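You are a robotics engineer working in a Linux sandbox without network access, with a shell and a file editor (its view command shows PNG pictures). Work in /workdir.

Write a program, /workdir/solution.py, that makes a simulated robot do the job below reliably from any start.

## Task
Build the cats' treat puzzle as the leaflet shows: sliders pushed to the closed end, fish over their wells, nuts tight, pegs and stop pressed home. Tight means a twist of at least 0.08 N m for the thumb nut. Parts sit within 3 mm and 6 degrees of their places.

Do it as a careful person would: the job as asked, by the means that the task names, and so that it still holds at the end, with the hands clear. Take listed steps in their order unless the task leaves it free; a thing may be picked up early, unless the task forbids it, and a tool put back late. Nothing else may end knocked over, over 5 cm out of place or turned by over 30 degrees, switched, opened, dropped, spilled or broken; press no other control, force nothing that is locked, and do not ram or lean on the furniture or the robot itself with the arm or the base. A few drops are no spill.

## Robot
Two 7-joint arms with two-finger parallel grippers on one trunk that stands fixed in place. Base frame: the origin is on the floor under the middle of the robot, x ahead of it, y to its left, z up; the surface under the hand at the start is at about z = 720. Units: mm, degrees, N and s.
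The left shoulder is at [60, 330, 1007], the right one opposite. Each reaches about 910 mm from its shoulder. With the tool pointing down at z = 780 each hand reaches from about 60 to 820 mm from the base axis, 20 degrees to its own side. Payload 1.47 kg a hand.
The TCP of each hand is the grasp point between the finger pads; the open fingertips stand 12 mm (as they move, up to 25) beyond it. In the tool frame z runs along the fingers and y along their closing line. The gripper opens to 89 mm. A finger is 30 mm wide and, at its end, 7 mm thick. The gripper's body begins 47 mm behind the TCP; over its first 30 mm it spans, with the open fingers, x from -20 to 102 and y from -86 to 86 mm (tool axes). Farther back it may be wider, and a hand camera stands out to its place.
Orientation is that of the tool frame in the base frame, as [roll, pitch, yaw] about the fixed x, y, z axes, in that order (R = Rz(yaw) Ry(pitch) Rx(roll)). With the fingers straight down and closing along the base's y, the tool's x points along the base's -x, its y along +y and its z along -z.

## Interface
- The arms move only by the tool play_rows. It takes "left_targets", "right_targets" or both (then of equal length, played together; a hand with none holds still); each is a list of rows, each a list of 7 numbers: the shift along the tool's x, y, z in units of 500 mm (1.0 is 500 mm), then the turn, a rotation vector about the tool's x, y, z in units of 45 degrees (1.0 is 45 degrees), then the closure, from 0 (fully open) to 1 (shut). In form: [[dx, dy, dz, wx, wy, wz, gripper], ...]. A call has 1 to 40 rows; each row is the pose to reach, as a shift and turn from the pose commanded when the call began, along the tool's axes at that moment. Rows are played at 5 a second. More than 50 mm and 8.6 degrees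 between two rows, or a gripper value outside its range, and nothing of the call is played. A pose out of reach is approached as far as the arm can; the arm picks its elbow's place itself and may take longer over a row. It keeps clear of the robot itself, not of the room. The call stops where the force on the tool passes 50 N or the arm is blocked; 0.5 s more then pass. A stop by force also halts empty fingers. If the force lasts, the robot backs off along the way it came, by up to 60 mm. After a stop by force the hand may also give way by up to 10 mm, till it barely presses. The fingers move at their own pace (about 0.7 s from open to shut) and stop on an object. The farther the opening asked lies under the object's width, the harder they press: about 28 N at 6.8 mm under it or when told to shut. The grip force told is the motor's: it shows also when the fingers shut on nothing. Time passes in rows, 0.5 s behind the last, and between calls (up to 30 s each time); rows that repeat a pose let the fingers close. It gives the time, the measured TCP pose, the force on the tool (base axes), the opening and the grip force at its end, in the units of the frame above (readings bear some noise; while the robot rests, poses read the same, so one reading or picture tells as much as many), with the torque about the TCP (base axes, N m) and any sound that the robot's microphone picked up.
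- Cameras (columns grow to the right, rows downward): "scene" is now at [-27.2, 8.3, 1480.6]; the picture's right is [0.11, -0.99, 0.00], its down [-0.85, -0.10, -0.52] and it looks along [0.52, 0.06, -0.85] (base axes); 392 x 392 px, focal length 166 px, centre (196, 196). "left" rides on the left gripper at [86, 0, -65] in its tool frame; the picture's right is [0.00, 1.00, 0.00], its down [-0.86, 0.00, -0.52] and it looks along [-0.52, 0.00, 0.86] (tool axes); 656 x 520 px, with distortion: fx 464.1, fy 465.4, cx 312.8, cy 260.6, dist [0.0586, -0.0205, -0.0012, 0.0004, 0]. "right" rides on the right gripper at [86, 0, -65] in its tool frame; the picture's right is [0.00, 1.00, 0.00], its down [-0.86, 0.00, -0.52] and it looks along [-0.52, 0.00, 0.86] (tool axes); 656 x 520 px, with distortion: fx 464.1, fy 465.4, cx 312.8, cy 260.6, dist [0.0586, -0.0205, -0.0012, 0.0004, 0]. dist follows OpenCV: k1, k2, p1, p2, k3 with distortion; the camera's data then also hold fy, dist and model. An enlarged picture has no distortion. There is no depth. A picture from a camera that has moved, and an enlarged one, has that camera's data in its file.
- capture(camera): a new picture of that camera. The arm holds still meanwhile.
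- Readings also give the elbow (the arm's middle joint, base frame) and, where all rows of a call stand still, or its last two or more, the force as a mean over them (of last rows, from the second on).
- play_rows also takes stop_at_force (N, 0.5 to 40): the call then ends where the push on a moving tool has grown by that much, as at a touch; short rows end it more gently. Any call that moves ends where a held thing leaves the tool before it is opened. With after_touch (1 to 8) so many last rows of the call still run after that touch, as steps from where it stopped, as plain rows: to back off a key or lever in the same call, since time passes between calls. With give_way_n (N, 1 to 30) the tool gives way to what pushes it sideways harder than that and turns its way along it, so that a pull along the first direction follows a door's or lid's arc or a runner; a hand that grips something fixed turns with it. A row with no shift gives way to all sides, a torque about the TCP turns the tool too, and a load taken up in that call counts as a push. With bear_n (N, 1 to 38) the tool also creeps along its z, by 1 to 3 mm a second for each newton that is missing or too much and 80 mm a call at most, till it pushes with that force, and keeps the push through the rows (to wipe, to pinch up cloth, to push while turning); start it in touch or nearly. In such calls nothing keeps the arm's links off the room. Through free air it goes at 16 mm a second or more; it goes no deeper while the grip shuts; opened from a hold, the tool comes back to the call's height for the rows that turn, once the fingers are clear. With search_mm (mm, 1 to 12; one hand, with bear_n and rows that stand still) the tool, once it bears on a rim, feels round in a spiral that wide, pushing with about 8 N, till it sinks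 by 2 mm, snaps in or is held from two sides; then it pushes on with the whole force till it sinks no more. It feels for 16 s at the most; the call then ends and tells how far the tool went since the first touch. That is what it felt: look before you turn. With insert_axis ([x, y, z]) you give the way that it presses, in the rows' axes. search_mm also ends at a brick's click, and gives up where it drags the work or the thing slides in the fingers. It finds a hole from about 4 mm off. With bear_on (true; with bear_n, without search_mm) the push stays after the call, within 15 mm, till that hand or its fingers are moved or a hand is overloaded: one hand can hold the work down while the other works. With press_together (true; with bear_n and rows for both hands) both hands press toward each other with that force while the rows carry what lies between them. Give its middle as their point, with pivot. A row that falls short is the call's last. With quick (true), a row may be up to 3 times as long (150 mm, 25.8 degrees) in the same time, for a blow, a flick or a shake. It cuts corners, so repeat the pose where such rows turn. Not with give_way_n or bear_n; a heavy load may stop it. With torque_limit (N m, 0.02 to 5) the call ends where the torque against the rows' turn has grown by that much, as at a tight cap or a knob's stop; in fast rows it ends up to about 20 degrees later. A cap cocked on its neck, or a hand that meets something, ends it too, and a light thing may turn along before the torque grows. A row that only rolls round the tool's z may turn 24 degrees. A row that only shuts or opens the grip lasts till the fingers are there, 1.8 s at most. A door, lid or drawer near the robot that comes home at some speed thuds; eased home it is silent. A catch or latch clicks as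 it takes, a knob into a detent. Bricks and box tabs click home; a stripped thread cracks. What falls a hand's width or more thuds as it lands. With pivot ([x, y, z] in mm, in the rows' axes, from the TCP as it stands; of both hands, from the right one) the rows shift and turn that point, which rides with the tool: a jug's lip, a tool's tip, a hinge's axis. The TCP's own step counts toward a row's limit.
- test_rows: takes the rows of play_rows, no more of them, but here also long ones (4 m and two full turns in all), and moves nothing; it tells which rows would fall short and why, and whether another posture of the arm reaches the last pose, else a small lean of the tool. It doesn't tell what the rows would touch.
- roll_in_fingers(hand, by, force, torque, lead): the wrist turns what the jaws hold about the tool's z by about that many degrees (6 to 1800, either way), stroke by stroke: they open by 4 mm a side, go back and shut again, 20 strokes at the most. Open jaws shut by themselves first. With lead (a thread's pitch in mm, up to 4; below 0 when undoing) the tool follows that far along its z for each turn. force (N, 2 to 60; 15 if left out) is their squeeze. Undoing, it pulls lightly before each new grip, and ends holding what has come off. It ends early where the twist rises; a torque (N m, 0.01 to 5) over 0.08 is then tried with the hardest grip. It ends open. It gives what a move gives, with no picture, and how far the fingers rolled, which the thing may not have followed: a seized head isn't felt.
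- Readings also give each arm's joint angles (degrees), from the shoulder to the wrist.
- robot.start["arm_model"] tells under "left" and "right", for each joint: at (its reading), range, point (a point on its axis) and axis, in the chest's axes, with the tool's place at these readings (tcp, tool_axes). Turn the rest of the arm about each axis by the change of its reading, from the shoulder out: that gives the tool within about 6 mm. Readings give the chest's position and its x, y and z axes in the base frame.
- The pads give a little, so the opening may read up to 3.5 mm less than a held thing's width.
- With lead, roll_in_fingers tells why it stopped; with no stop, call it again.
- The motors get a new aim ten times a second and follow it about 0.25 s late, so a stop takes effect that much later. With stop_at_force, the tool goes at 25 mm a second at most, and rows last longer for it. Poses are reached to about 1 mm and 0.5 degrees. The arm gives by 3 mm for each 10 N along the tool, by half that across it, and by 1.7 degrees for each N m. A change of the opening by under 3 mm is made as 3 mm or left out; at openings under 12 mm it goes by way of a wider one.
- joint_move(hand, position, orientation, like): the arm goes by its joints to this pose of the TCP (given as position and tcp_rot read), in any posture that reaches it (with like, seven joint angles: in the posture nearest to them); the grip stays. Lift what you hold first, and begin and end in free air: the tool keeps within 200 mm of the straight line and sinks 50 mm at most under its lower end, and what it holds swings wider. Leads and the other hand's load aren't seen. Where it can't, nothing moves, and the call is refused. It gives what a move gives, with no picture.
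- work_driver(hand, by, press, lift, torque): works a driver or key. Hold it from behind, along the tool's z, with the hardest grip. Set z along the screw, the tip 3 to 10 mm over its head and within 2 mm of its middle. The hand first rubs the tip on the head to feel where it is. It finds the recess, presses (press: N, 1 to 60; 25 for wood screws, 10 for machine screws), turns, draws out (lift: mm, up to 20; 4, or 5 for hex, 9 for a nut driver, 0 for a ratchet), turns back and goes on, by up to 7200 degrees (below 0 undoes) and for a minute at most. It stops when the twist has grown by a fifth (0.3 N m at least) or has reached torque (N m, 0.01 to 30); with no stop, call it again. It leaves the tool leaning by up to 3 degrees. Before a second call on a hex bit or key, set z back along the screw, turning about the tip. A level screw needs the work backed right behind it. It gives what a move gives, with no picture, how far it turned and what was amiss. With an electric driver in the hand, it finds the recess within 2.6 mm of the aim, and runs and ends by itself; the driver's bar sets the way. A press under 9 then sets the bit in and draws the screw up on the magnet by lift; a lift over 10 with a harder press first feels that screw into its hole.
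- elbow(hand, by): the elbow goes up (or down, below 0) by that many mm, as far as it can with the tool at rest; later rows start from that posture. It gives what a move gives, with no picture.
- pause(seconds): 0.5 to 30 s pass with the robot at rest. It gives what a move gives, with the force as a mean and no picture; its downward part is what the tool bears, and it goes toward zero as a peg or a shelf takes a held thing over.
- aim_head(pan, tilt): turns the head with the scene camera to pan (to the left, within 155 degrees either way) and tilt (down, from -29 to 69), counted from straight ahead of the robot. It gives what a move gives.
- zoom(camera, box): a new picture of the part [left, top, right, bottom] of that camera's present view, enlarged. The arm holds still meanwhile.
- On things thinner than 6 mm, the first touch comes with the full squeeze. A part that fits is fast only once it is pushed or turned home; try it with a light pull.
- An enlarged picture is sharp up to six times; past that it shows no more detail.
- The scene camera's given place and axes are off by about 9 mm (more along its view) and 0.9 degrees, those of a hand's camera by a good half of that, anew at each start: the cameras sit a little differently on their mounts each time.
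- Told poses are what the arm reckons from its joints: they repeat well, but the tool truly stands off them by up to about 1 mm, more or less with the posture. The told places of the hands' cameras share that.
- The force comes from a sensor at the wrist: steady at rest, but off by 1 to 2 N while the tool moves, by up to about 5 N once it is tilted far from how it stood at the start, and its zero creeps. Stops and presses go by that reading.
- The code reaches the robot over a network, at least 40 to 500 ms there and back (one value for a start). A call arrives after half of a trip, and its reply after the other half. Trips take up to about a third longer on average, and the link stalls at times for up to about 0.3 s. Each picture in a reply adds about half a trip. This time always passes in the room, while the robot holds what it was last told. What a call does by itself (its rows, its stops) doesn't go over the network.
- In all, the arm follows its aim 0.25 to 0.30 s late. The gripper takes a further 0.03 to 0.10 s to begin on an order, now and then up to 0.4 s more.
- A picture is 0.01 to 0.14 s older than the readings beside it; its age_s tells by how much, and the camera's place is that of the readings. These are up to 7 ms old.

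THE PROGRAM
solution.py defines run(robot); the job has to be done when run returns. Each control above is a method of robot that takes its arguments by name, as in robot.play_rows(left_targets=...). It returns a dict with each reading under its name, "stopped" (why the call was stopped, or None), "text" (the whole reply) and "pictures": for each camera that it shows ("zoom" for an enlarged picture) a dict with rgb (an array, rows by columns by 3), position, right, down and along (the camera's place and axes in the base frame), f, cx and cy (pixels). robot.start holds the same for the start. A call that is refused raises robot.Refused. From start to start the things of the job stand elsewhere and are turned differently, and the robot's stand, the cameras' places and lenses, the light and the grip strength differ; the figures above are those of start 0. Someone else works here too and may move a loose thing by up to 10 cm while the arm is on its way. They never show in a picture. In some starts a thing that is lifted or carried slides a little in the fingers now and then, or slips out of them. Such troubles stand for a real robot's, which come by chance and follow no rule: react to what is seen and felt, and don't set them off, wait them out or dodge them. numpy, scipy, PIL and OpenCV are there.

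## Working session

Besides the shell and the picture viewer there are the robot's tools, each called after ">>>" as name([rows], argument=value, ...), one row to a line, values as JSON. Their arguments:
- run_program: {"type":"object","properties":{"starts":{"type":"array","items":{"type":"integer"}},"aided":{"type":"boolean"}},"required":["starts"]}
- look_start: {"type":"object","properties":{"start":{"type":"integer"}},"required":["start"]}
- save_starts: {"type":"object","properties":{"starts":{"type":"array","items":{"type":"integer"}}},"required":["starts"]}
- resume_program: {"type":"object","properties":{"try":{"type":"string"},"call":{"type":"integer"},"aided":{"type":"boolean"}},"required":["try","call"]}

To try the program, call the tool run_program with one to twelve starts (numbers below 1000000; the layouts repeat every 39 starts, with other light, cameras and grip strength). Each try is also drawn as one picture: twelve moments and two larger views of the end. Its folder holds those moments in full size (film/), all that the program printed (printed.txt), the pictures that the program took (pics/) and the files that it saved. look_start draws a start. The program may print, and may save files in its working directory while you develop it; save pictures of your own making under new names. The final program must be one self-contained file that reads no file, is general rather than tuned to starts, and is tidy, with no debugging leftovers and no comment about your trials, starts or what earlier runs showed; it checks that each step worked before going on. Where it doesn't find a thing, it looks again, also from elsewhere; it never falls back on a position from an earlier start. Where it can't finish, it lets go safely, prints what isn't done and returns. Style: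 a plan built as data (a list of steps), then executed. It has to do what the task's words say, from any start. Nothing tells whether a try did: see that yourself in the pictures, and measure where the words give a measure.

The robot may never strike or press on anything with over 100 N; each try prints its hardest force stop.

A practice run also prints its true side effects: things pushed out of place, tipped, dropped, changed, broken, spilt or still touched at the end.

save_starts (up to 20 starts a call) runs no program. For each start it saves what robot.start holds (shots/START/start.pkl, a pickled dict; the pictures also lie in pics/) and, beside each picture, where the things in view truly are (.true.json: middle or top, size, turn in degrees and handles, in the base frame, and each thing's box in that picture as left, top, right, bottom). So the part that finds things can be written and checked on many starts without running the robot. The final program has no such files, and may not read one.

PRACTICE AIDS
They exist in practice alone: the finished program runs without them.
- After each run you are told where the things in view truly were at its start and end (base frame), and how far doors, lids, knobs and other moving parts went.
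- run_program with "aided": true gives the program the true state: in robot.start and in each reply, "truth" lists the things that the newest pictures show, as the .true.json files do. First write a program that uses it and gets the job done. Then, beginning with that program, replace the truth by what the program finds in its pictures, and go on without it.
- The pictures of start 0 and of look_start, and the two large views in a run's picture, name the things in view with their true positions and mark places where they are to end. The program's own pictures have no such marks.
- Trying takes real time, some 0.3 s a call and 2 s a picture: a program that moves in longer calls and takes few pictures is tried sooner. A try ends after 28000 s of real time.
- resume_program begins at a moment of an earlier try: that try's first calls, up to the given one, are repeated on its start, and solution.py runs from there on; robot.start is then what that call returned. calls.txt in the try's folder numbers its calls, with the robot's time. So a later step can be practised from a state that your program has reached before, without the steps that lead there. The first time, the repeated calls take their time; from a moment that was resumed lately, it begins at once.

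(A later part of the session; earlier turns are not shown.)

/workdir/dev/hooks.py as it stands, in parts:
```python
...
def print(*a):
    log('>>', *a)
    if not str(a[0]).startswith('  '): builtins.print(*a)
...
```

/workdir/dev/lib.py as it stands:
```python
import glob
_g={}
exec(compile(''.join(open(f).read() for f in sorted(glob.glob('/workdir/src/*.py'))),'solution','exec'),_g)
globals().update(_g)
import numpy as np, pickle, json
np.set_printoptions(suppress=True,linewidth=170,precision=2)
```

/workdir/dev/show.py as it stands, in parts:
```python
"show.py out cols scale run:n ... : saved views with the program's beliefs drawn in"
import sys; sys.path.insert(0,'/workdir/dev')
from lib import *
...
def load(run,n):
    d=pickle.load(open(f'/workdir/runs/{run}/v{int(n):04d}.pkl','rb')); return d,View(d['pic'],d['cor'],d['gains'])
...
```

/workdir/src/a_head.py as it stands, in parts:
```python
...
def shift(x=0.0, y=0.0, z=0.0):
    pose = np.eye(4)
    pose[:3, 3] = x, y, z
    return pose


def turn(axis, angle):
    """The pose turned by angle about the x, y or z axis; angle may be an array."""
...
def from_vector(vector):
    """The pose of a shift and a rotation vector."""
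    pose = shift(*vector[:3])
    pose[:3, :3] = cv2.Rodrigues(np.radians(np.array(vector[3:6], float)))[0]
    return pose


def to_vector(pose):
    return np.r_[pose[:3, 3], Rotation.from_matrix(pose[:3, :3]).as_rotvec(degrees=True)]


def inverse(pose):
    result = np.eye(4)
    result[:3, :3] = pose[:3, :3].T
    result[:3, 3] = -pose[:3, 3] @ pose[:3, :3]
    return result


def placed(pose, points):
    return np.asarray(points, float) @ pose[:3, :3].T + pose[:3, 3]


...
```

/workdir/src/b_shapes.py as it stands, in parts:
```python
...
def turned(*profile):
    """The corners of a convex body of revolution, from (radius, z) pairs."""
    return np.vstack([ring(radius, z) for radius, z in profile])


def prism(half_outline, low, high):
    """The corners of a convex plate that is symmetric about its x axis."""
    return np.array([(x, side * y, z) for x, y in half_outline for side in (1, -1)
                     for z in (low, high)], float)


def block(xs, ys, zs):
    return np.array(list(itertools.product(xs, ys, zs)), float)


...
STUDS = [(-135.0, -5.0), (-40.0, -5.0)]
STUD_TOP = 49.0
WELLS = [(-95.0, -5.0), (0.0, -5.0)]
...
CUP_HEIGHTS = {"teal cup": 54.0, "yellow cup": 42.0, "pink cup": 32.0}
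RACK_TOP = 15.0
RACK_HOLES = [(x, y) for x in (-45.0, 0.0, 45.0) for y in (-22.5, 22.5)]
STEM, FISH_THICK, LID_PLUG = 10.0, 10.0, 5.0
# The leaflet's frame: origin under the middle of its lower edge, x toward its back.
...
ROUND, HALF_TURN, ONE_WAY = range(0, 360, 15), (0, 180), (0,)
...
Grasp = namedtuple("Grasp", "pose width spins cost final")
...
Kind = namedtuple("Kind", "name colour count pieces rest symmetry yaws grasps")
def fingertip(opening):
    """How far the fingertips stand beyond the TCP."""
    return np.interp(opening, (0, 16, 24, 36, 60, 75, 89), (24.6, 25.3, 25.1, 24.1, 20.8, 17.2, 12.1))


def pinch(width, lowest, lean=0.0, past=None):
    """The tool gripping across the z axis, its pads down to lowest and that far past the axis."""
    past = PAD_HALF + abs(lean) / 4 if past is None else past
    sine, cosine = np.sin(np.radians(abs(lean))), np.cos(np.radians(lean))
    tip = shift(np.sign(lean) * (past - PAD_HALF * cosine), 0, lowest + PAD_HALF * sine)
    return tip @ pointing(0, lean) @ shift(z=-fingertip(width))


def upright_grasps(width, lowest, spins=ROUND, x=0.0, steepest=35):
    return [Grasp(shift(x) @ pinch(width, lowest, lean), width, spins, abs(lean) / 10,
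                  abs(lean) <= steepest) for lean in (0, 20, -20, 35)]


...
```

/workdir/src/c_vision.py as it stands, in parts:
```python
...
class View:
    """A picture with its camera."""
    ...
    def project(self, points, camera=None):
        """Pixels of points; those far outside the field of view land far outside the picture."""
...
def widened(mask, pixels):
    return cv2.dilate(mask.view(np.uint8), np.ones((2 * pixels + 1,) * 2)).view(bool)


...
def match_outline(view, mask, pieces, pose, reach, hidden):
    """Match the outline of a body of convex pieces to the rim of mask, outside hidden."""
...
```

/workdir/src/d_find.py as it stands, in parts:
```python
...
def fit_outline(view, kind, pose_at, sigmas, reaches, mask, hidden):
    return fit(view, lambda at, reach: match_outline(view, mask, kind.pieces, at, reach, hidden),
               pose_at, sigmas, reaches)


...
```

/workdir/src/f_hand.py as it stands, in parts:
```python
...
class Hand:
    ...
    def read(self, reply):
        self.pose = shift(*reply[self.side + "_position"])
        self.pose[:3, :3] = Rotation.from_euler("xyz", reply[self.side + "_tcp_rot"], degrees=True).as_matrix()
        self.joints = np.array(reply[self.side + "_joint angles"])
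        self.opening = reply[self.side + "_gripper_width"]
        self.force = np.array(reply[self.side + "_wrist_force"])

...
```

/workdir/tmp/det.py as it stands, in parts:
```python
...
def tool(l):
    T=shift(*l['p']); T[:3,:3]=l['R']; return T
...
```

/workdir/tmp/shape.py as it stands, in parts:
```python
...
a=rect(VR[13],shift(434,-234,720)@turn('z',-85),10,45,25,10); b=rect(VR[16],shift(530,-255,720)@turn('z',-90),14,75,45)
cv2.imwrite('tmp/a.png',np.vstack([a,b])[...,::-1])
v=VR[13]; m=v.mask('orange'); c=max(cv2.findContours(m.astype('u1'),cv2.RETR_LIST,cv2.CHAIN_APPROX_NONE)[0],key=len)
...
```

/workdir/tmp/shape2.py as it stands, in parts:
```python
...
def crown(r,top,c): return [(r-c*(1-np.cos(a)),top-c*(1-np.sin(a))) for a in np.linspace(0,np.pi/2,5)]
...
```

```bash
cd /workdir; cat runs/011_start0/log.txt | sed 's/  */ /g' | cut -c1-110
```

```text
still5 d [0. 0. 0.] err [0.1 0.2 0. ] off [0.1 0.2 0. ] ang [ 0. -0. 0.1] 
x+ d [0.3 0. 0. ] err [-0.2 0.2 0. ] off [0.1 0.2 0. ] ang [ 0. -0. 0.1] 
x+ d [0.3 0. 0. ] err [-0.5 0.2 0. ] off [0.1 0.2 0. ] ang [ 0. -0. 0.1] 
x+ d [0.3 0. 0. ] err [0.3 0.2 0.1] off [1.2 0.2 0.1] ang [ 0. -0. 0.1] 
x+ d [0.3 0. 0. ] err [0. 0.2 0.2] off [1.2 0.2 0.2] ang [ 0. -0. 0.1] 
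x+ d [0.3 0. 0. ] err [-0.3 0.2 0.2] off [1.2 0.2 0.2] ang [ 0. -0. 0.1] 
x+ d [0.3 0. 0. ] err [ 0.2 0.5 -0.2] off [ 2. 0.5 -0.2] ang [ 0. -0. 0.1] 
x+ d [0.3 0. 0. ] err [-0.1 0.5 0. ] off [2. 0.5 0. ] ang [ 0. -0. 0.1] 
x+ d [0.3 0. 0. ] err [-0.4 0.5 0. ] off [2. 0.5 0. ] ang [ 0. -0. 0.1] 
x+ d [0.3 0. 0. ] err [ 0.4 0.7 -0.2] off [ 3.1 0.7 -0.2] ang [ 0. -0. 0.1] 
x+ d [0.3 0. 0. ] err [0.1 0.7 0. ] off [3.1 0.7 0. ] ang [ 0. -0. 0.1] 
x+ d [0.3 0. 0. ] err [-0.2 0.7 0. ] off [3.1 0.7 0. ] ang [ 0. -0. 0.1] 
x+ d [0.3 0. 0. ] err [0.5 0.6 0. ] off [4.1 0.6 0. ] ang [ 0. -0. 0.1] 
y+ d [0. 0.3 0. ] err [0.5 0.3 0. ] off [4.1 0.6 0. ] ang [ 0. -0. 0.1] 
y+ d [0. 0.3 0. ] err [0.5 0. 0. ] off [4.1 0.6 0. ] ang [ 0. -0. 0.1] 
y+ d [0. 0.3 0. ] err [0.3 0.7 0.1] off [3.9 1.6 0.1] ang [ 0. -0. 0.1] 
y+ d [0. 0.3 0. ] err [0.3 0.3 0.1] off [3.9 1.5 0.1] ang [ 0. -0. 0.1] 
y+ d [0. 0.3 0. ] err [0.3 0. 0.1] off [3.9 1.5 0.1] ang [ 0. -0. 0.1] 
y+ d [0. 0.3 0. ] err [ 0.2 0.8 -0.2] off [ 3.8 2.6 -0.2] ang [ 0. -0. 0.1] 
y+ d [0. 0.3 0. ] err [ 0.2 0.4 -0.3] off [ 3.8 2.5 -0.3] ang [ 0. -0. 0.1] 
y+ d [0. 0.3 0. ] err [ 0.2 0.1 -0.3] off [ 3.8 2.5 -0.3] ang [ 0. -0. 0.1] 
y+ d [0. 0.3 0. ] err [0.1 0.8 0. ] off [3.7 3.5 0. ] ang [ 0. -0. 0.1] 
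y+ d [0. 0.3 0. ] err [ 0.1 0.5 -0.1] off [ 3.7 3.5 -0.1] ang [ 0. -0. 0.1] 
y+ d [0. 0.3 0. ] err [ 0.1 0.2 -0.1] off [ 3.7 3.5 -0.1] ang [ 0. -0. 0.1] 
y+ d [0. 0.3 0. ] err [ 0.1 -0.1 -0.1] off [ 3.7 3.5 -0.1] ang [ 0. -0. 0.1] 
big d [1.6 8.7 5. ] err [-0.6 0.9 0.2] off [ 4.6 13.2 5.2] ang [ 0. -0. 0.1] 
back d [ -5.2 -12.3 -5. ] err [0.3 0.7 0. ] off [0.3 0.7 0. ] ang [0.1 0. 0.1] 
 fix d [-0.3 -0.7 0. ] err [-0.3 -0. -0.2] off [-0.6 -0.7 -0.2] ang [ 0. -0. 0.1] 
 fix d [0.6 0.7 0.2] err [-0.1 0.7 -0.2] off [0.2 0.7 0. ] ang [ 0. -0. 0.1] 
big d [-19.8 13.6 6.5] err [-0.6 0.5 -0.4] off [-20.1 14.1 6.3] ang [ 0.2 -0. -0.2] 
back d [ 19.5 -13.6 -6.7] err [0.3 0.3 0.3] off [0.3 0.3 0.3] ang [ 0.2 -0. -0.2] 
 fix d [-0.3 -0.3 -0.3] err [0.2 0.7 0.2] off [-0.1 0.4 -0.1] ang [ 0.2 -0. -0.2] 
 fix d [ 0.1 -0.4 0.1] err [ 0.1 1.1 -0. ] off [-0.1 0.4 -0.2] ang [ 0.2 -0. -0.2] 
big d [-7.9 9.4 5.7] err [-0. -0.3 0. ] off [-8.1 8.4 5.5] ang [ 0.1 -0.1 -0.3] 
back d [ 8.1 -8.7 -5.5] err [0. 1. 0.1] off [0. 1. 0.1] ang [ 0.2 -0. -0.2] 
 fix d [ 0. -1. -0.1] err [ 0.3 0.2 -0.2] off [ 0.3 -0.8 -0.3] ang [ 0.2 -0. -0.2] 
 fix d [-0.3 0.8 0.3] err [0.4 0.8 0.1] off [0.1 0.6 0.3] ang [ 0.2 -0. -0.2] 
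big d [4.7 0.6 8. ] err [-0.4 0.4 -0.3] off [4. 0.8 7.9] ang [ 0.2 -0. -0.2] 
back d [-4.4 -0.4 -8.2] err [-0.2 1.1 0.4] off [-0.2 1.1 0.4] ang [ 0.2 -0. -0.2] 
 fix d [ 0.2 -1.1 -0.4] err [-0.3 0.9 0. ] off [-0.1 -0.2 -0.4] ang [ 0.2 -0. -0.2] 
 fix d [0.1 0.2 0.4] err [-0.5 0.9 -0.3] off [-0.2 0. -0.3] ang [ 0.2 -0. -0.2] 
big d [-11.3 -1.5 -7.2] err [0. 0.6 0. ] off [-11. -1.8 -7.2] ang [ 0.2 -0. -0.2] 
back d [11. 2.4 7.2] err [0.2 0.8 0.3] off [0.2 0.8 0.3] ang [ 0.2 0.1 -0.2] 
 fix d [-0.2 -0.8 -0.3] err [0.7 0.5 0.3] off [ 0.5 -0.3 0. ] ang [ 0.2 -0. -0.2] 
 fix d [-0.5 0.3 0. ] err [-0.1 0.3 0.4] off [-0.8 -0.2 0.1] ang [ 0.2 -0. -0.2] 
big d [ 9.7 1.1 -4.1] err [0.1 0.6 0.6] off [ 9.1 1.2 -3.8] ang [ 0.2 -0. -0.2] 
back d [-9. -0.6 4.4] err [0.7 0.6 0.1] off [0.7 0.6 0.1] ang [ 0.2 -0. -0.2] 
 fix d [-0.7 -0.6 -0.1] err [ 0.1 0.8 -0.2] off [-0.6 0.2 -0.3] ang [ 0.2 -0. -0.2] 
 fix d [ 0.6 -0.2 0.3] err [-0.4 0.9 -0.5] off [-0.5 0.1 -0.3] ang [ 0.2 -0. -0.2] 
big d [-11.6 -3.1 -0.1] err [-0.2 0.8 -0.5] off [-11.9 -3.1 -0.4] ang [ 0.2 -0. -0.2] 
back d [11.7 3.9 -0.1] err [0. 1.1 0.1] off [0. 1.1 0.1] ang [ 0.2 0.1 -0.3] 
 fix d [ 0. -1.1 -0.1] err [-0.3 0.9 0.1] off [-0.3 -0.2 0. ] ang [ 0.2 -0. -0.2] 
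 fix d [0.3 0.2 0. ] err [0.3 1. 0.2] off [0.6 0.1 0.1] ang [ 0.2 -0. -0.2] 
big d [-4.4 20.3 15.2] err [-0.3 0.7 -0.2] off [-4.4 20.1 14.9] ang [ 0.1 -0.1 -0.2] 
back d [ 4.1 -19.4 -15.1] err [ 0.3 0.6 -0.1] off [ 0.3 0.6 -0.1] ang [ 0.2 -0. -0.2] 
 fix d [-0.3 -0.6 0.1] err [0.4 0.5 0. ] off [ 0.1 -0.1 0.1] ang [ 0.2 -0. -0.2] 
 fix d [-0.1 0.1 -0.1] err [0.4 0.5 0.2] off [0. 0. 0.2] ang [ 0.2 -0. -0.2] 
up d [ 0.4 0.5 15. ] err [-0.6 0.7 -0.7] off [-0.6 0.7 14.3] ang [ 0.1 0. -0.2] 
 down d [ 0. 0. -3.] err [-0.5 0.7 0.4] off [-0.5 0.7 12.4] ang [ 0.2 -0. -0.2] 
 down d [ 0. 0. -3.] err [-0.2 0.6 0.4] off [-0.2 0.6 9.4] ang [ 0.2 -0. -0.2] 
 down d [ 0. 0. -3.] err [0. 0.7 0.5] off [0. 0.7 6.5] ang [ 0.2 -0. -0.2] 
 down d [ 0. 0. -3.] err [0.2 1. 0. ] off [0.2 1. 3. ] ang [ 0.2 0.1 -0.2] 
 down d [ 0. 0. -3.] err [0.1 0.9 0. ] off [0.1 0.9 0. ] ang [ 0.2 0.1 -0.2] 
up d [ 0. 0. 15.] err [-0.5 0.4 -0.7] off [-0.5 0.4 14.3] ang [ 0.2 -0. -0.2] 
 down d [ 0. 0. -3.] err [-0.2 0. 0.6] off [-0.2 0. 12.6] ang [ 0.2 -0. -0.2] 
 down d [ 0. 0. -3.] err [-0.3 0.4 0.4] off [-0.3 0.4 9.4] ang [ 0.2 -0. -0.2] 
 down d [ 0. 0. -3.] err [0.2 0.6 0.1] off [0.2 0.6 6.1] ang [ 0.2 -0. -0.2] 
 down d [ 0. 0. -3.] err [ 0.1 0.3 -0.3] off [0.1 0.3 2.7] ang [ 0.2 0.1 -0.2] 
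 down d [ 0. 0. -3.] err [0.2 0.4 0. ] off [0.2 0.4 0. ] ang [ 0.2 -0. -0.2] 
still5 d [0. 0. 0.] err [ 0.2 -0.2 -0.2] off [ 0.2 -0.2 -0.2] ang [-0.1 0.1 -0. ] 
x+ d [0.3 0. 0. ] err [-0.1 -0.2 -0.2] off [ 0.2 -0.2 -0.2] ang [-0.1 0.1 -0. ] 
x+ d [0.3 0. 0. ] err [-0.3 -0.3 -0.2] off [ 0.3 -0.3 -0.2] ang [-0.1 0.1 -0. ] 
x+ d [0.3 0. 0. ] err [ 0.3 -0.2 -0.5] off [ 1.2 -0.2 -0.5] ang [-0.1 0.1 -0. ] 
x+ d [0.3 0. 0. ] err [ 0. -0.1 -0.3] off [ 1.2 -0.1 -0.3] ang [-0.1 0.1 -0. ] 
x+ d [0.3 0. 0. ] err [-0.3 -0.1 -0.4] off [ 1.2 -0.1 -0.4] ang [-0.1 0.1 -0. ] 
x+ d [0.3 0. 0. ] err [-0.6 -0.1 -0.4] off [ 1.2 -0.1 -0.4] ang [-0.1 0.1 -0. ] 
x+ d [0.3 0. 0. ] err [ 0.2 0.1 -0.3] off [ 2.3 0.1 -0.3] ang [-0.1 0.1 -0. ] 
x+ d [0.3 0. 0. ] err [-0.2 0.1 -0.3] off [ 2.2 0.1 -0.3] ang [-0.1 0.1 -0. ] 
x+ d [0.3 0. 0. ] err [-0.5 0.1 -0.3] off [ 2.2 0.1 -0.3] ang [-0.1 0.1 -0. ] 
x+ d [0.3 0. 0. ] err [ 0.4 0.2 -0.3] off [ 3.4 0.2 -0.3] ang [-0.1 0.1 -0. ] 
x+ d [0.3 0. 0. ] err [-0.1 0.3 -0.3] off [ 3.2 0.3 -0.3] ang [-0.1 0.1 -0. ] 
x+ d [0.3 0. 0. ] err [-0.4 0.3 -0.3] off [ 3.2 0.3 -0.3] ang [-0.1 0.1 -0. ] 
y+ d [0. 0.3 0. ] err [-0.4 -0. -0.3] off [ 3.2 0.3 -0.3] ang [-0.1 0.1 -0. ] 
y+ d [0. 0.3 0. ] err [-0.4 -0.3 -0.3] off [ 3.2 0.3 -0.3] ang [-0.1 0.1 -0. ] 
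y+ d [0. 0.3 0. ] err [-0.4 -0.6 -0.3] off [ 3.2 0.3 -0.3] ang [-0.1 0.1 -0. ] 
y+ d [0. 0.3 0. ] err [ 0.5 0.4 -1.2] off [ 4.1 1.6 -1.2] ang [0. 0. 0.] 
y+ d [0. 0.3 0. ] err [ 0.4 -0. -1.2] off [ 4. 1.5 -1.2] ang [-0.1 0.1 -0. ] 
y+ d [0. 0.3 0. ] err [ 0.4 -0.3 -1.2] off [ 4. 1.5 -1.2] ang [-0.1 0.1 -0. ] 
y+ d [0. 0.3 0. ] err [ 0.3 0.3 -1.1] off [ 3.9 2.4 -1.1] ang [-0.1 0.1 -0. ] 
y+ d [0. 0.3 0. ] err [ 0.4 -0.1 -1.2] off [ 4. 2.3 -1.2] ang [-0.1 0.1 -0. ] 
y+ d [0. 0.3 0. ] err [ 0.4 -0.4 -1.2] off [ 4. 2.3 -1.2] ang [-0.1 0.1 -0. ] 
y+ d [0. 0.3 0. ] err [ 0.4 -0.7 -1.2] off [ 4. 2.3 -1.2] ang [-0.1 0.1 -0. ] 
y+ d [0. 0.3 0. ] err [ 0.4 -0. -1.3] off [ 4. 3.3 -1.3] ang [-0.1 0.1 -0. ] 
y+ d [0. 0.3 0. ] err [ 0.3 -0.3 -1.3] off [ 3.9 3.3 -1.3] ang [-0.1 0.1 -0. ] 
big d [-44.3 -31.9 -2.6] err [-0. -0.7 -1.2] off [-40.7 -29. -3.8] ang [0. 0. 0.] 
back d [40.7 28.3 2.6] err [ 0.2 0.3 -1.5] off [ 0.2 0.3 -1.5] ang [-0.1 0.1 0.1] 
 fix d [-0.2 -0.3 1.5] err [ 0.2 0.2 -0.2] off [ 0. -0.1 1.3] ang [0. 0. 0.] 
 fix d [ 0. 0.1 -1.3] err [ 0. 0.3 -0.4] off [-0.2 0.1 -0.2] ang [0. 0. 0.] 
big d [-6.1 3.4 3.1] err [ 0.4 -0.2 -0.8] off [-5.9 3. 2.5] ang [0. 0. 0.] 
back d [ 6.3 -3.2 -3.3] err [ 0.7 -0.4 -1.2] off [ 0.7 -0.4 -1.2] ang [-0.1 0.1 -0. ] 
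 fix d [-0.7 0.4 1.2] err [ 0.2 -0.1 -0.8] off [-0.5 0.3 0.4] ang [-0.1 0.1 -0. ] 
 fix d [ 0.5 -0.3 -0.4] err [-0.3 0.3 -0.4] off [-0.5 0.4 0.4] ang [-0.1 0.1 -0. ] 
big d [ 32. -16.8 -6.5] err [-0.9 1.3 -0.6] off [ 30.9 -15.4 -6.3] ang [-0.1 0.1 -0. ] 
back d [-31.8 16.7 5.7] err [ 1.1 -1. -1.7] off [ 1.1 -1. -1.7] ang [-0. 0.1 0.1] 
 fix d [-1.1 1. 1.7] err [ 0.4 -0.7 -1.5] off [-0.7 0.3 0.2] ang [-0.1 0.1 -0. ] 
 fix d [ 0.7 -0.3 -0.2] err [ 0.5 0.1 -1.2] off [0.1 0.8 0.3] ang [-0.1 0.1 -0. ] 
big d [31. 9. 8.4] err [-0.4 0.7 -0.9] off [30.2 10.4 9. ] ang [0. 0. 0.] 
back d [-30.6 -9.7 -9.9] err [ 0.6 -0.8 -1.5] off [ 0.6 -0.8 -1.5] ang [-0. -0. -0.1] 
 fix d [-0.6 0.8 1.5] err [-0.5 0.4 -0.4] off [-1.1 1.2 1.1] ang [0. 0. 0.] 
 fix d [ 1.1 -1.2 -1.1] err [ 0.4 -0.1 -0.9] off [ 0.9 -0.5 -0.5] ang [0. 0. 0.] 
big d [ -8.2 -24.3 2.1] err [ 0.2 0. -0.6] off [ -7.5 -24.7 1.9] ang [0. 0. 0.] 
back d [ 7.7 24.7 -2.5] err [ 0.2 -0.1 -0.1] off [ 0.2 -0.1 -0.1] ang [0. 0. 0.] 
 fix d [-0.2 0.1 0.1] err [ 0.4 -0.3 -0.6] off [ 0.2 -0.2 -0.5] ang [-0.1 0.1 -0. ] 
 fix d [-0.2 0.2 0.5] err [ 0.6 -0.5 -1. ] off [ 0.2 -0.2 -0.4] ang [-0.1 0.1 -0. ] 
big d [ 2. -18.7 -10.8] err [-0.1 -0.3 -1.9] off [ 1.5 -18.7 -12.1] ang [-0.1 0.1 -0. ] 
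back d [-1.6 18.4 10.2] err [ 0.4 -0.8 -1.7] off [ 0.4 -0.8 -1.7] ang [-0.1 0. -0.1] 
 fix d [-0.4 0.8 1.7] err [ 0.4 0.5 -0.9] off [0. 1.3 0.8] ang [-0.1 0.1 -0. ] 
 fix d [ 0. -1.3 -0.8] err [-0.2 0.9 -1.2] off [-0.6 0.4 -0.3] ang [0. 0. 0.] 
big d [ -0.7 -13.7 -2.4] err [ 0.7 0.1 -1.2] off [ -0.4 -14.1 -2.7] ang [0. 0. 0.] 
back d [ 1.1 14.2 1.5] err [ 0.9 0.4 -1.5] off [ 0.9 0.4 -1.5] ang [-0.1 0.1 -0. ] 
 fix d [-0.9 -0.4 1.5] err [ 0.1 0.6 -1.2] off [-0.8 0.2 0.3] ang [0. 0. 0.] 
 fix d [ 0.8 -0.2 -0.3] err [ 0. 0. -0.9] off [-0.1 -0.6 0.3] ang [-0.1 0.1 -0. ] 
big d [ 1.5 1.1 -8.8] err [ 0.1 0.6 -0.3] off [ 1.5 1.1 -7.9] ang [0. 0. 0.] 
back d [-1.4 -0.5 7.6] err [ 0.2 -0.1 -1.1] off [ 0.2 -0.1 -1.1] ang [-0.1 0.1 -0. ] 
 fix d [-0.2 0.1 1.1] err [ 0.3 0.4 -0.6] off [0.1 0.5 0.5] ang [0. 0. 0.] 
 fix d [-0.1 -0.5 -0.5] err [ 0.4 0.7 -1.3] off [ 0.1 0.3 -0.7] ang [-0.1 0.1 -0. ] 
up d [ 0.3 0.4 14.4] err [ 0. -0.1 -1.8] off [ 0. -0.1 13.2] ang [-0.1 0.1 -0. ] 
 down d [ 0. 0. -3.] err [-0.3 -0.2 -1.4] off [-0.3 -0.2 10.6] ang [-0.1 0.1 -0. ] 
 down d [ 0. 0. -3.] err [ 0. 0. -1.3] off [0. 0. 7.7] ang [-0.1 0.1 -0. ] 
 down d [ 0. 0. -3.] err [-0.5 1. -0.9] off [-0.5 1. 5.1] ang [-0.1 0.1 -0. ] 
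 down d [ 0. 0. -3.] err [ 0. 0. -1.7] off [0. 0. 1.3] ang [-0.1 0.1 -0. ] 
 down d [ 0. 0. -3.] err [ 0.1 0.2 -0.9] off [ 0.1 0.2 -0.9] ang [0. 0. 0.] 
up d [ 0. 0. 15.] err [ 0.5 -0.1 -1. ] off [ 0.5 -0.1 14. ] ang [-0.1 0.1 -0. ] 
 down d [ 0. 0. -3.] err [ 0.2 0.3 -0.6] off [ 0.2 0.3 11.4] ang [-0.1 0.1 -0. ] 
 down d [ 0. 0. -3.] err [ 0.1 0.3 -0.9] off [0.1 0.3 8.1] ang [-0.1 0.1 -0. ] 
 down d [ 0. 0. -3.] err [ 0. 0. -1.] off [0. 0. 5.] ang [0. 0. 0.] 
 down d [ 0. 0. -3.] err [ 0. 0.2 -1.3] off [0. 0.2 1.7] ang [0. 0. 0.] 
 down d [ 0. 0. -3.] err [ 0.1 0. -1.7] off [ 0.1 0. -1.7] ang [-0.1 0.1 -0. ] 
```

```bash
cd /workdir; python - <<'E'
s=open('src/b_shapes.py').read()
a=s.index('def upright_grasps')
s=s[:a]+'''def upright_grasps(width, lowest, spins=ROUND, steepest=35):
    return [Grasp(pinch(width, lowest, lean), width, spins, abs(lean) / 10, abs(lean) <= steepest)
            for lean in (0, 20, -20, 35)]


def fish_grasps():
    return [grasp._replace(pose=shift(20) @ turn("z", side) @ grasp.pose)
            for grasp in upright_grasps(36, 2, ONE_WAY) for side in HALF_TURN]


def pin(name, colour, count, radius, crown, leans):
    """A peg or the stop: a body on a stem, which lies on the table."""
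    pieces = [turned((radius, STEM), *crown), turned((3.8, 0), (4.9, 1.1), (4.9, STEM))]
    width, length = 2 * radius, crown[-1][1]
    rest = shift(z=radius) @ turn("y", 90) @ shift(z=-length / 2)
    grasps = [Grasp(pinch(width, length / 2), width, ROUND, 0, True)]
    grasps += [Grasp(pinch(width, STEM + 2, lean, radius - 1.5), width, HALF_TURN, cost, True)
               for lean, cost in leans]
    for side, lean in itertools.product(range(0, 360, 90), (0, 25, 45)):
        across = side % 180 == 0
        span, middle = (width, STEM / 3) if across else (length, 0)
        pose = inverse(rest) @ shift(middle) @ turn("z", side) @ pinch(span, 1.5, lean)
        grasps.append(Grasp(pose, span, ONE_WAY, lean / 25 + (0 if across else 3), False))
    return Kind(name, colour, count, pieces, rest, ROUND, ROUND, grasps)


def standing(name, colour, count, pieces, grasps, symmetry=ROUND):
    yaws = {ROUND: ONE_WAY, HALF_TURN: range(0, 180, 15), ONE_WAY: ROUND}[symmetry]
    return Kind(name, colour, count, pieces, np.eye(4), symmetry, yaws, grasps)


def knob(radius, low, high):
    return turned((radius, low), (radius, high - 2.8), (radius - 0.8, high - 0.8), (radius - 2.8, high))


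FIN = np.array([(x, y, z) for x, y in [(56, 0), (56, 6), (69.6, 14.6), (66, 0)] for z in (0, FISH_THICK)])

KINDS = {kind.name: kind for kind in [
    standing("slider", "blue", 3, [prism([(25, 16), (21, 20), (-21, 20), (-25, 16)], 0, 5.8), knob(8, 5.8, 32)],
             upright_grasps(16, 17), HALF_TURN),
    pin("stop", "red", 1, 11, [(11, 33.5), (10.2, 35.5), (8.3, 36.3)], [(60, 0), (55, 1), (-30, 2), (-35, 2)]),
    standing("fish", "orange", 2,
             [prism([(-14, 0), (-9, 9), (2, 15), (20, 18), (40, 15), (56, 6)], 0, FISH_THICK), FIN, FIN * [1, -1, 1]],
             fish_grasps(), ONE_WAY),
    standing("nut", "white", 2, [turned((12.4, 0), (12.4, 12), (10.8, 16))], upright_grasps(24, 4, steepest=0)),
    pin("peg", "green", 6, 8, [(7.3, 39), (6.4, 44.3), (5.1, 46.3), (2.8, 47.5), (0, 47.9)],
        [(60, 0), (55, 1), (65, 1), (-30, 2), (-35, 2)]),
    *[standing(name, name.split()[0], 1, [turned((23.2, 0), (23.2, height))],
               upright_grasps(46, max(17, height - 22))) for name, height in CUP_HEIGHTS.items()],
    standing("lid", "brown", 3,
             [turned((19, 0), (19, LID_PLUG)), turned((24, LID_PLUG), (24, 9.2), (23.3, 10)), knob(7.3, 10, 27)],
             upright_grasps(14, 12.5)),
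    standing("rack", "brown", 1, [block((-65, 65), (-40, 40), (0, RACK_TOP))], [], HALF_TURN),
]}

'''
s=s.replace("STEM, FISH_THICK, LID_PLUG = 10.0,","STEM, FISH_THICK, LID_PLUG = 9.0,").replace("STUD_TOP = 49.0","STUD_TOP = 50.0").replace("RACK_TOP = 15.0","RACK_TOP = 16.0")
open('src/b_shapes.py','w').write(s)
E
cat > tmp/held.py <<'E'
import sys,glob; sys.path.insert(0,'/workdir/dev')
from show import *
tiles=[]
for f in sorted(sum([glob.glob(f'runs/{a}*/v*.pkl') for a in sys.argv[1:]],[])):
    d=pickle.load(open(f,'rb'))
    if not d['held']: continue
    v=View(d['pic'],d['cor'],d['gains']); kind=KINDS[d['held']]; tool,hold=d['tool'],d['hold']
    mask,hidden=v.mask(kind.colour),widened(v.fingers,2)
    pinched=shift(z=fingertip(d['width'])-8)
    at=lambda x: tool@pinched@from_vector(x)@inverse(hold@pinched)
    out=[]
    for sig,re in (((1.5,1,1.5,.3,.5,1),(10,6,3,2)),((3,1,3,.3,6,2),(20,10,5,3,2))):
        s=fit_outline(v,kind,at,sig,re,mask,hidden); out.append(s)
    print(f[5:],kind.name,*['| q%.2f %s'%(s.quality,to_vector(inverse(tool@pinched)@s.pose@hold@pinched).round(1)) for s in out])
    s=out[1]; q=np.vstack([v.project(placed(s.pose,p)) for p in kind.pieces]); c=(q.min(0)+q.max(0))/2; z=400/(np.ptp(q,axis=0).max()+30)
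    A=np.array([[z,0,200-z*c[0]],[0,z,200-z*c[1]]]); im=cv2.warpAffine((255*(v.rgb.clip(0,255)/255)**.55).astype('u1'),A,(400,400),flags=cv2.INTER_CUBIC)
    for p in kind.pieces: cv2.polylines(im,[cv2.convexHull(np.round((v.project(placed(s.pose,p))*z+A[:,2])*16).astype('i4'))],True,(255,0,255),1,cv2.LINE_AA,4)
    for p in match_outline(v,mask,kind.pieces,s.pose,5,hidden).pixels: cv2.circle(im,tuple(np.round(p*z+A[:,2]).astype(int)),1,(255,255,0),-1)
    cv2.putText(im,f[9:-4],(4,16),0,.55,(255,0,0),2); tiles.append(im)
tiles+=[tiles[0]*0]*(-len(tiles)%4)
cv2.imwrite('tmp/a.png',np.vstack([np.hstack(tiles[i:i+4]) for i in range(0,len(tiles),4)])[...,::-1])
E
OPENBLAS_NUM_THREADS=1 python tmp/held.py 009
```

```text
009_start1/v0047.pkl peg | q0.43 [-0.5  0.3 -0.4 -0.   0.  -0.5] | q0.61 [ 0.3 -0.   1.   0.   8.3  0.7]
009_start1/v0066.pkl peg | q0.45 [-0.2  0.6 -0.3 -0.   0.  -0.5] | q0.58 [0.6 0.3 1.1 0.  7.8 0.5]
009_start1/v0098.pkl peg | q0.66 [ 0.   0.   0.  -0.  -0.1  0.4] | q0.66 [-0.6 -0.   1.4 -0.  -2.7  0.4]
009_start1/v0115.pkl peg | q0.69 [ 0.4  0.7  0.3 -0.   0.  -0.2] | q0.69 [ 0.4  0.7  0.3 -0.  -0.1 -0.3]
009_start10/v0075.pkl nut | q0.12 [-0.8  0.1 -1.4 -0.   0.  -0. ] | q0.11 [-0.7 -0.1 -1.9 -0.   2.7  0. ]
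009_start10/v0088.pkl nut | q0.43 [-0.2  0.5  0.3 -0.  -0.  -0. ] | q0.43 [-0.2  0.5  0.4  0.  -1.  -0.1]
009_start10/v0107.pkl teal cup | q0.47 [-1.2  0.2  0.5  0.  -0.   0. ] | q0.47 [-1.2  0.2  0.5  0.   0.   0. ]
009_start10/v0240.pkl lid | q0.43 [-0.5  0.3  0.2 -0.  -0.   0.1] | q0.41 [-0.8  0.5  0.7 -0.  -2.8  0.2]
009_start8/v0051.pkl slider | q0.87 [-0.5 -0.9 -0.8  0.1  0.1 -0.3] | q0.88 [-0.6 -0.9 -0.8  0.1  0.3 -0.3]
009_start8/v0067.pkl slider | q0.54 [-1.6  0.1  0.4  0.   0.   1.5] | q0.57 [-2.1  0.1  0.7  0.1  0.9  1.8]
009_start8/v0083.pkl slider | q0.64 [ 0.3 -0.4 -1.8  0.1  0.1  1.9] | q0.62 [ 1.4 -0.7 -2.8  0.  -2.2  1.6]
009_start8/v0152.pkl stop | q0.40 [ 0.2  0.7 -1.5 -0.1  0.2  1.9] | q0.45 [ 0.2  1.1 -1.9 -0.   1.9  3.2]
009_start8/v0181.pkl stop | q0.35 [-0.6 -1.   0.9  0.   0.2 -0.2] | q0.36 [ 0.6 -1.  -0.9  0.   0.9 -0.2]
009_start8/v0198.pkl stop | q0.18 [ 0.6 -0.2 -1.1  0.   0.1  0. ] | q0.30 [-1.  -1.3 -2.6 -0.   6.8  0.2]
```

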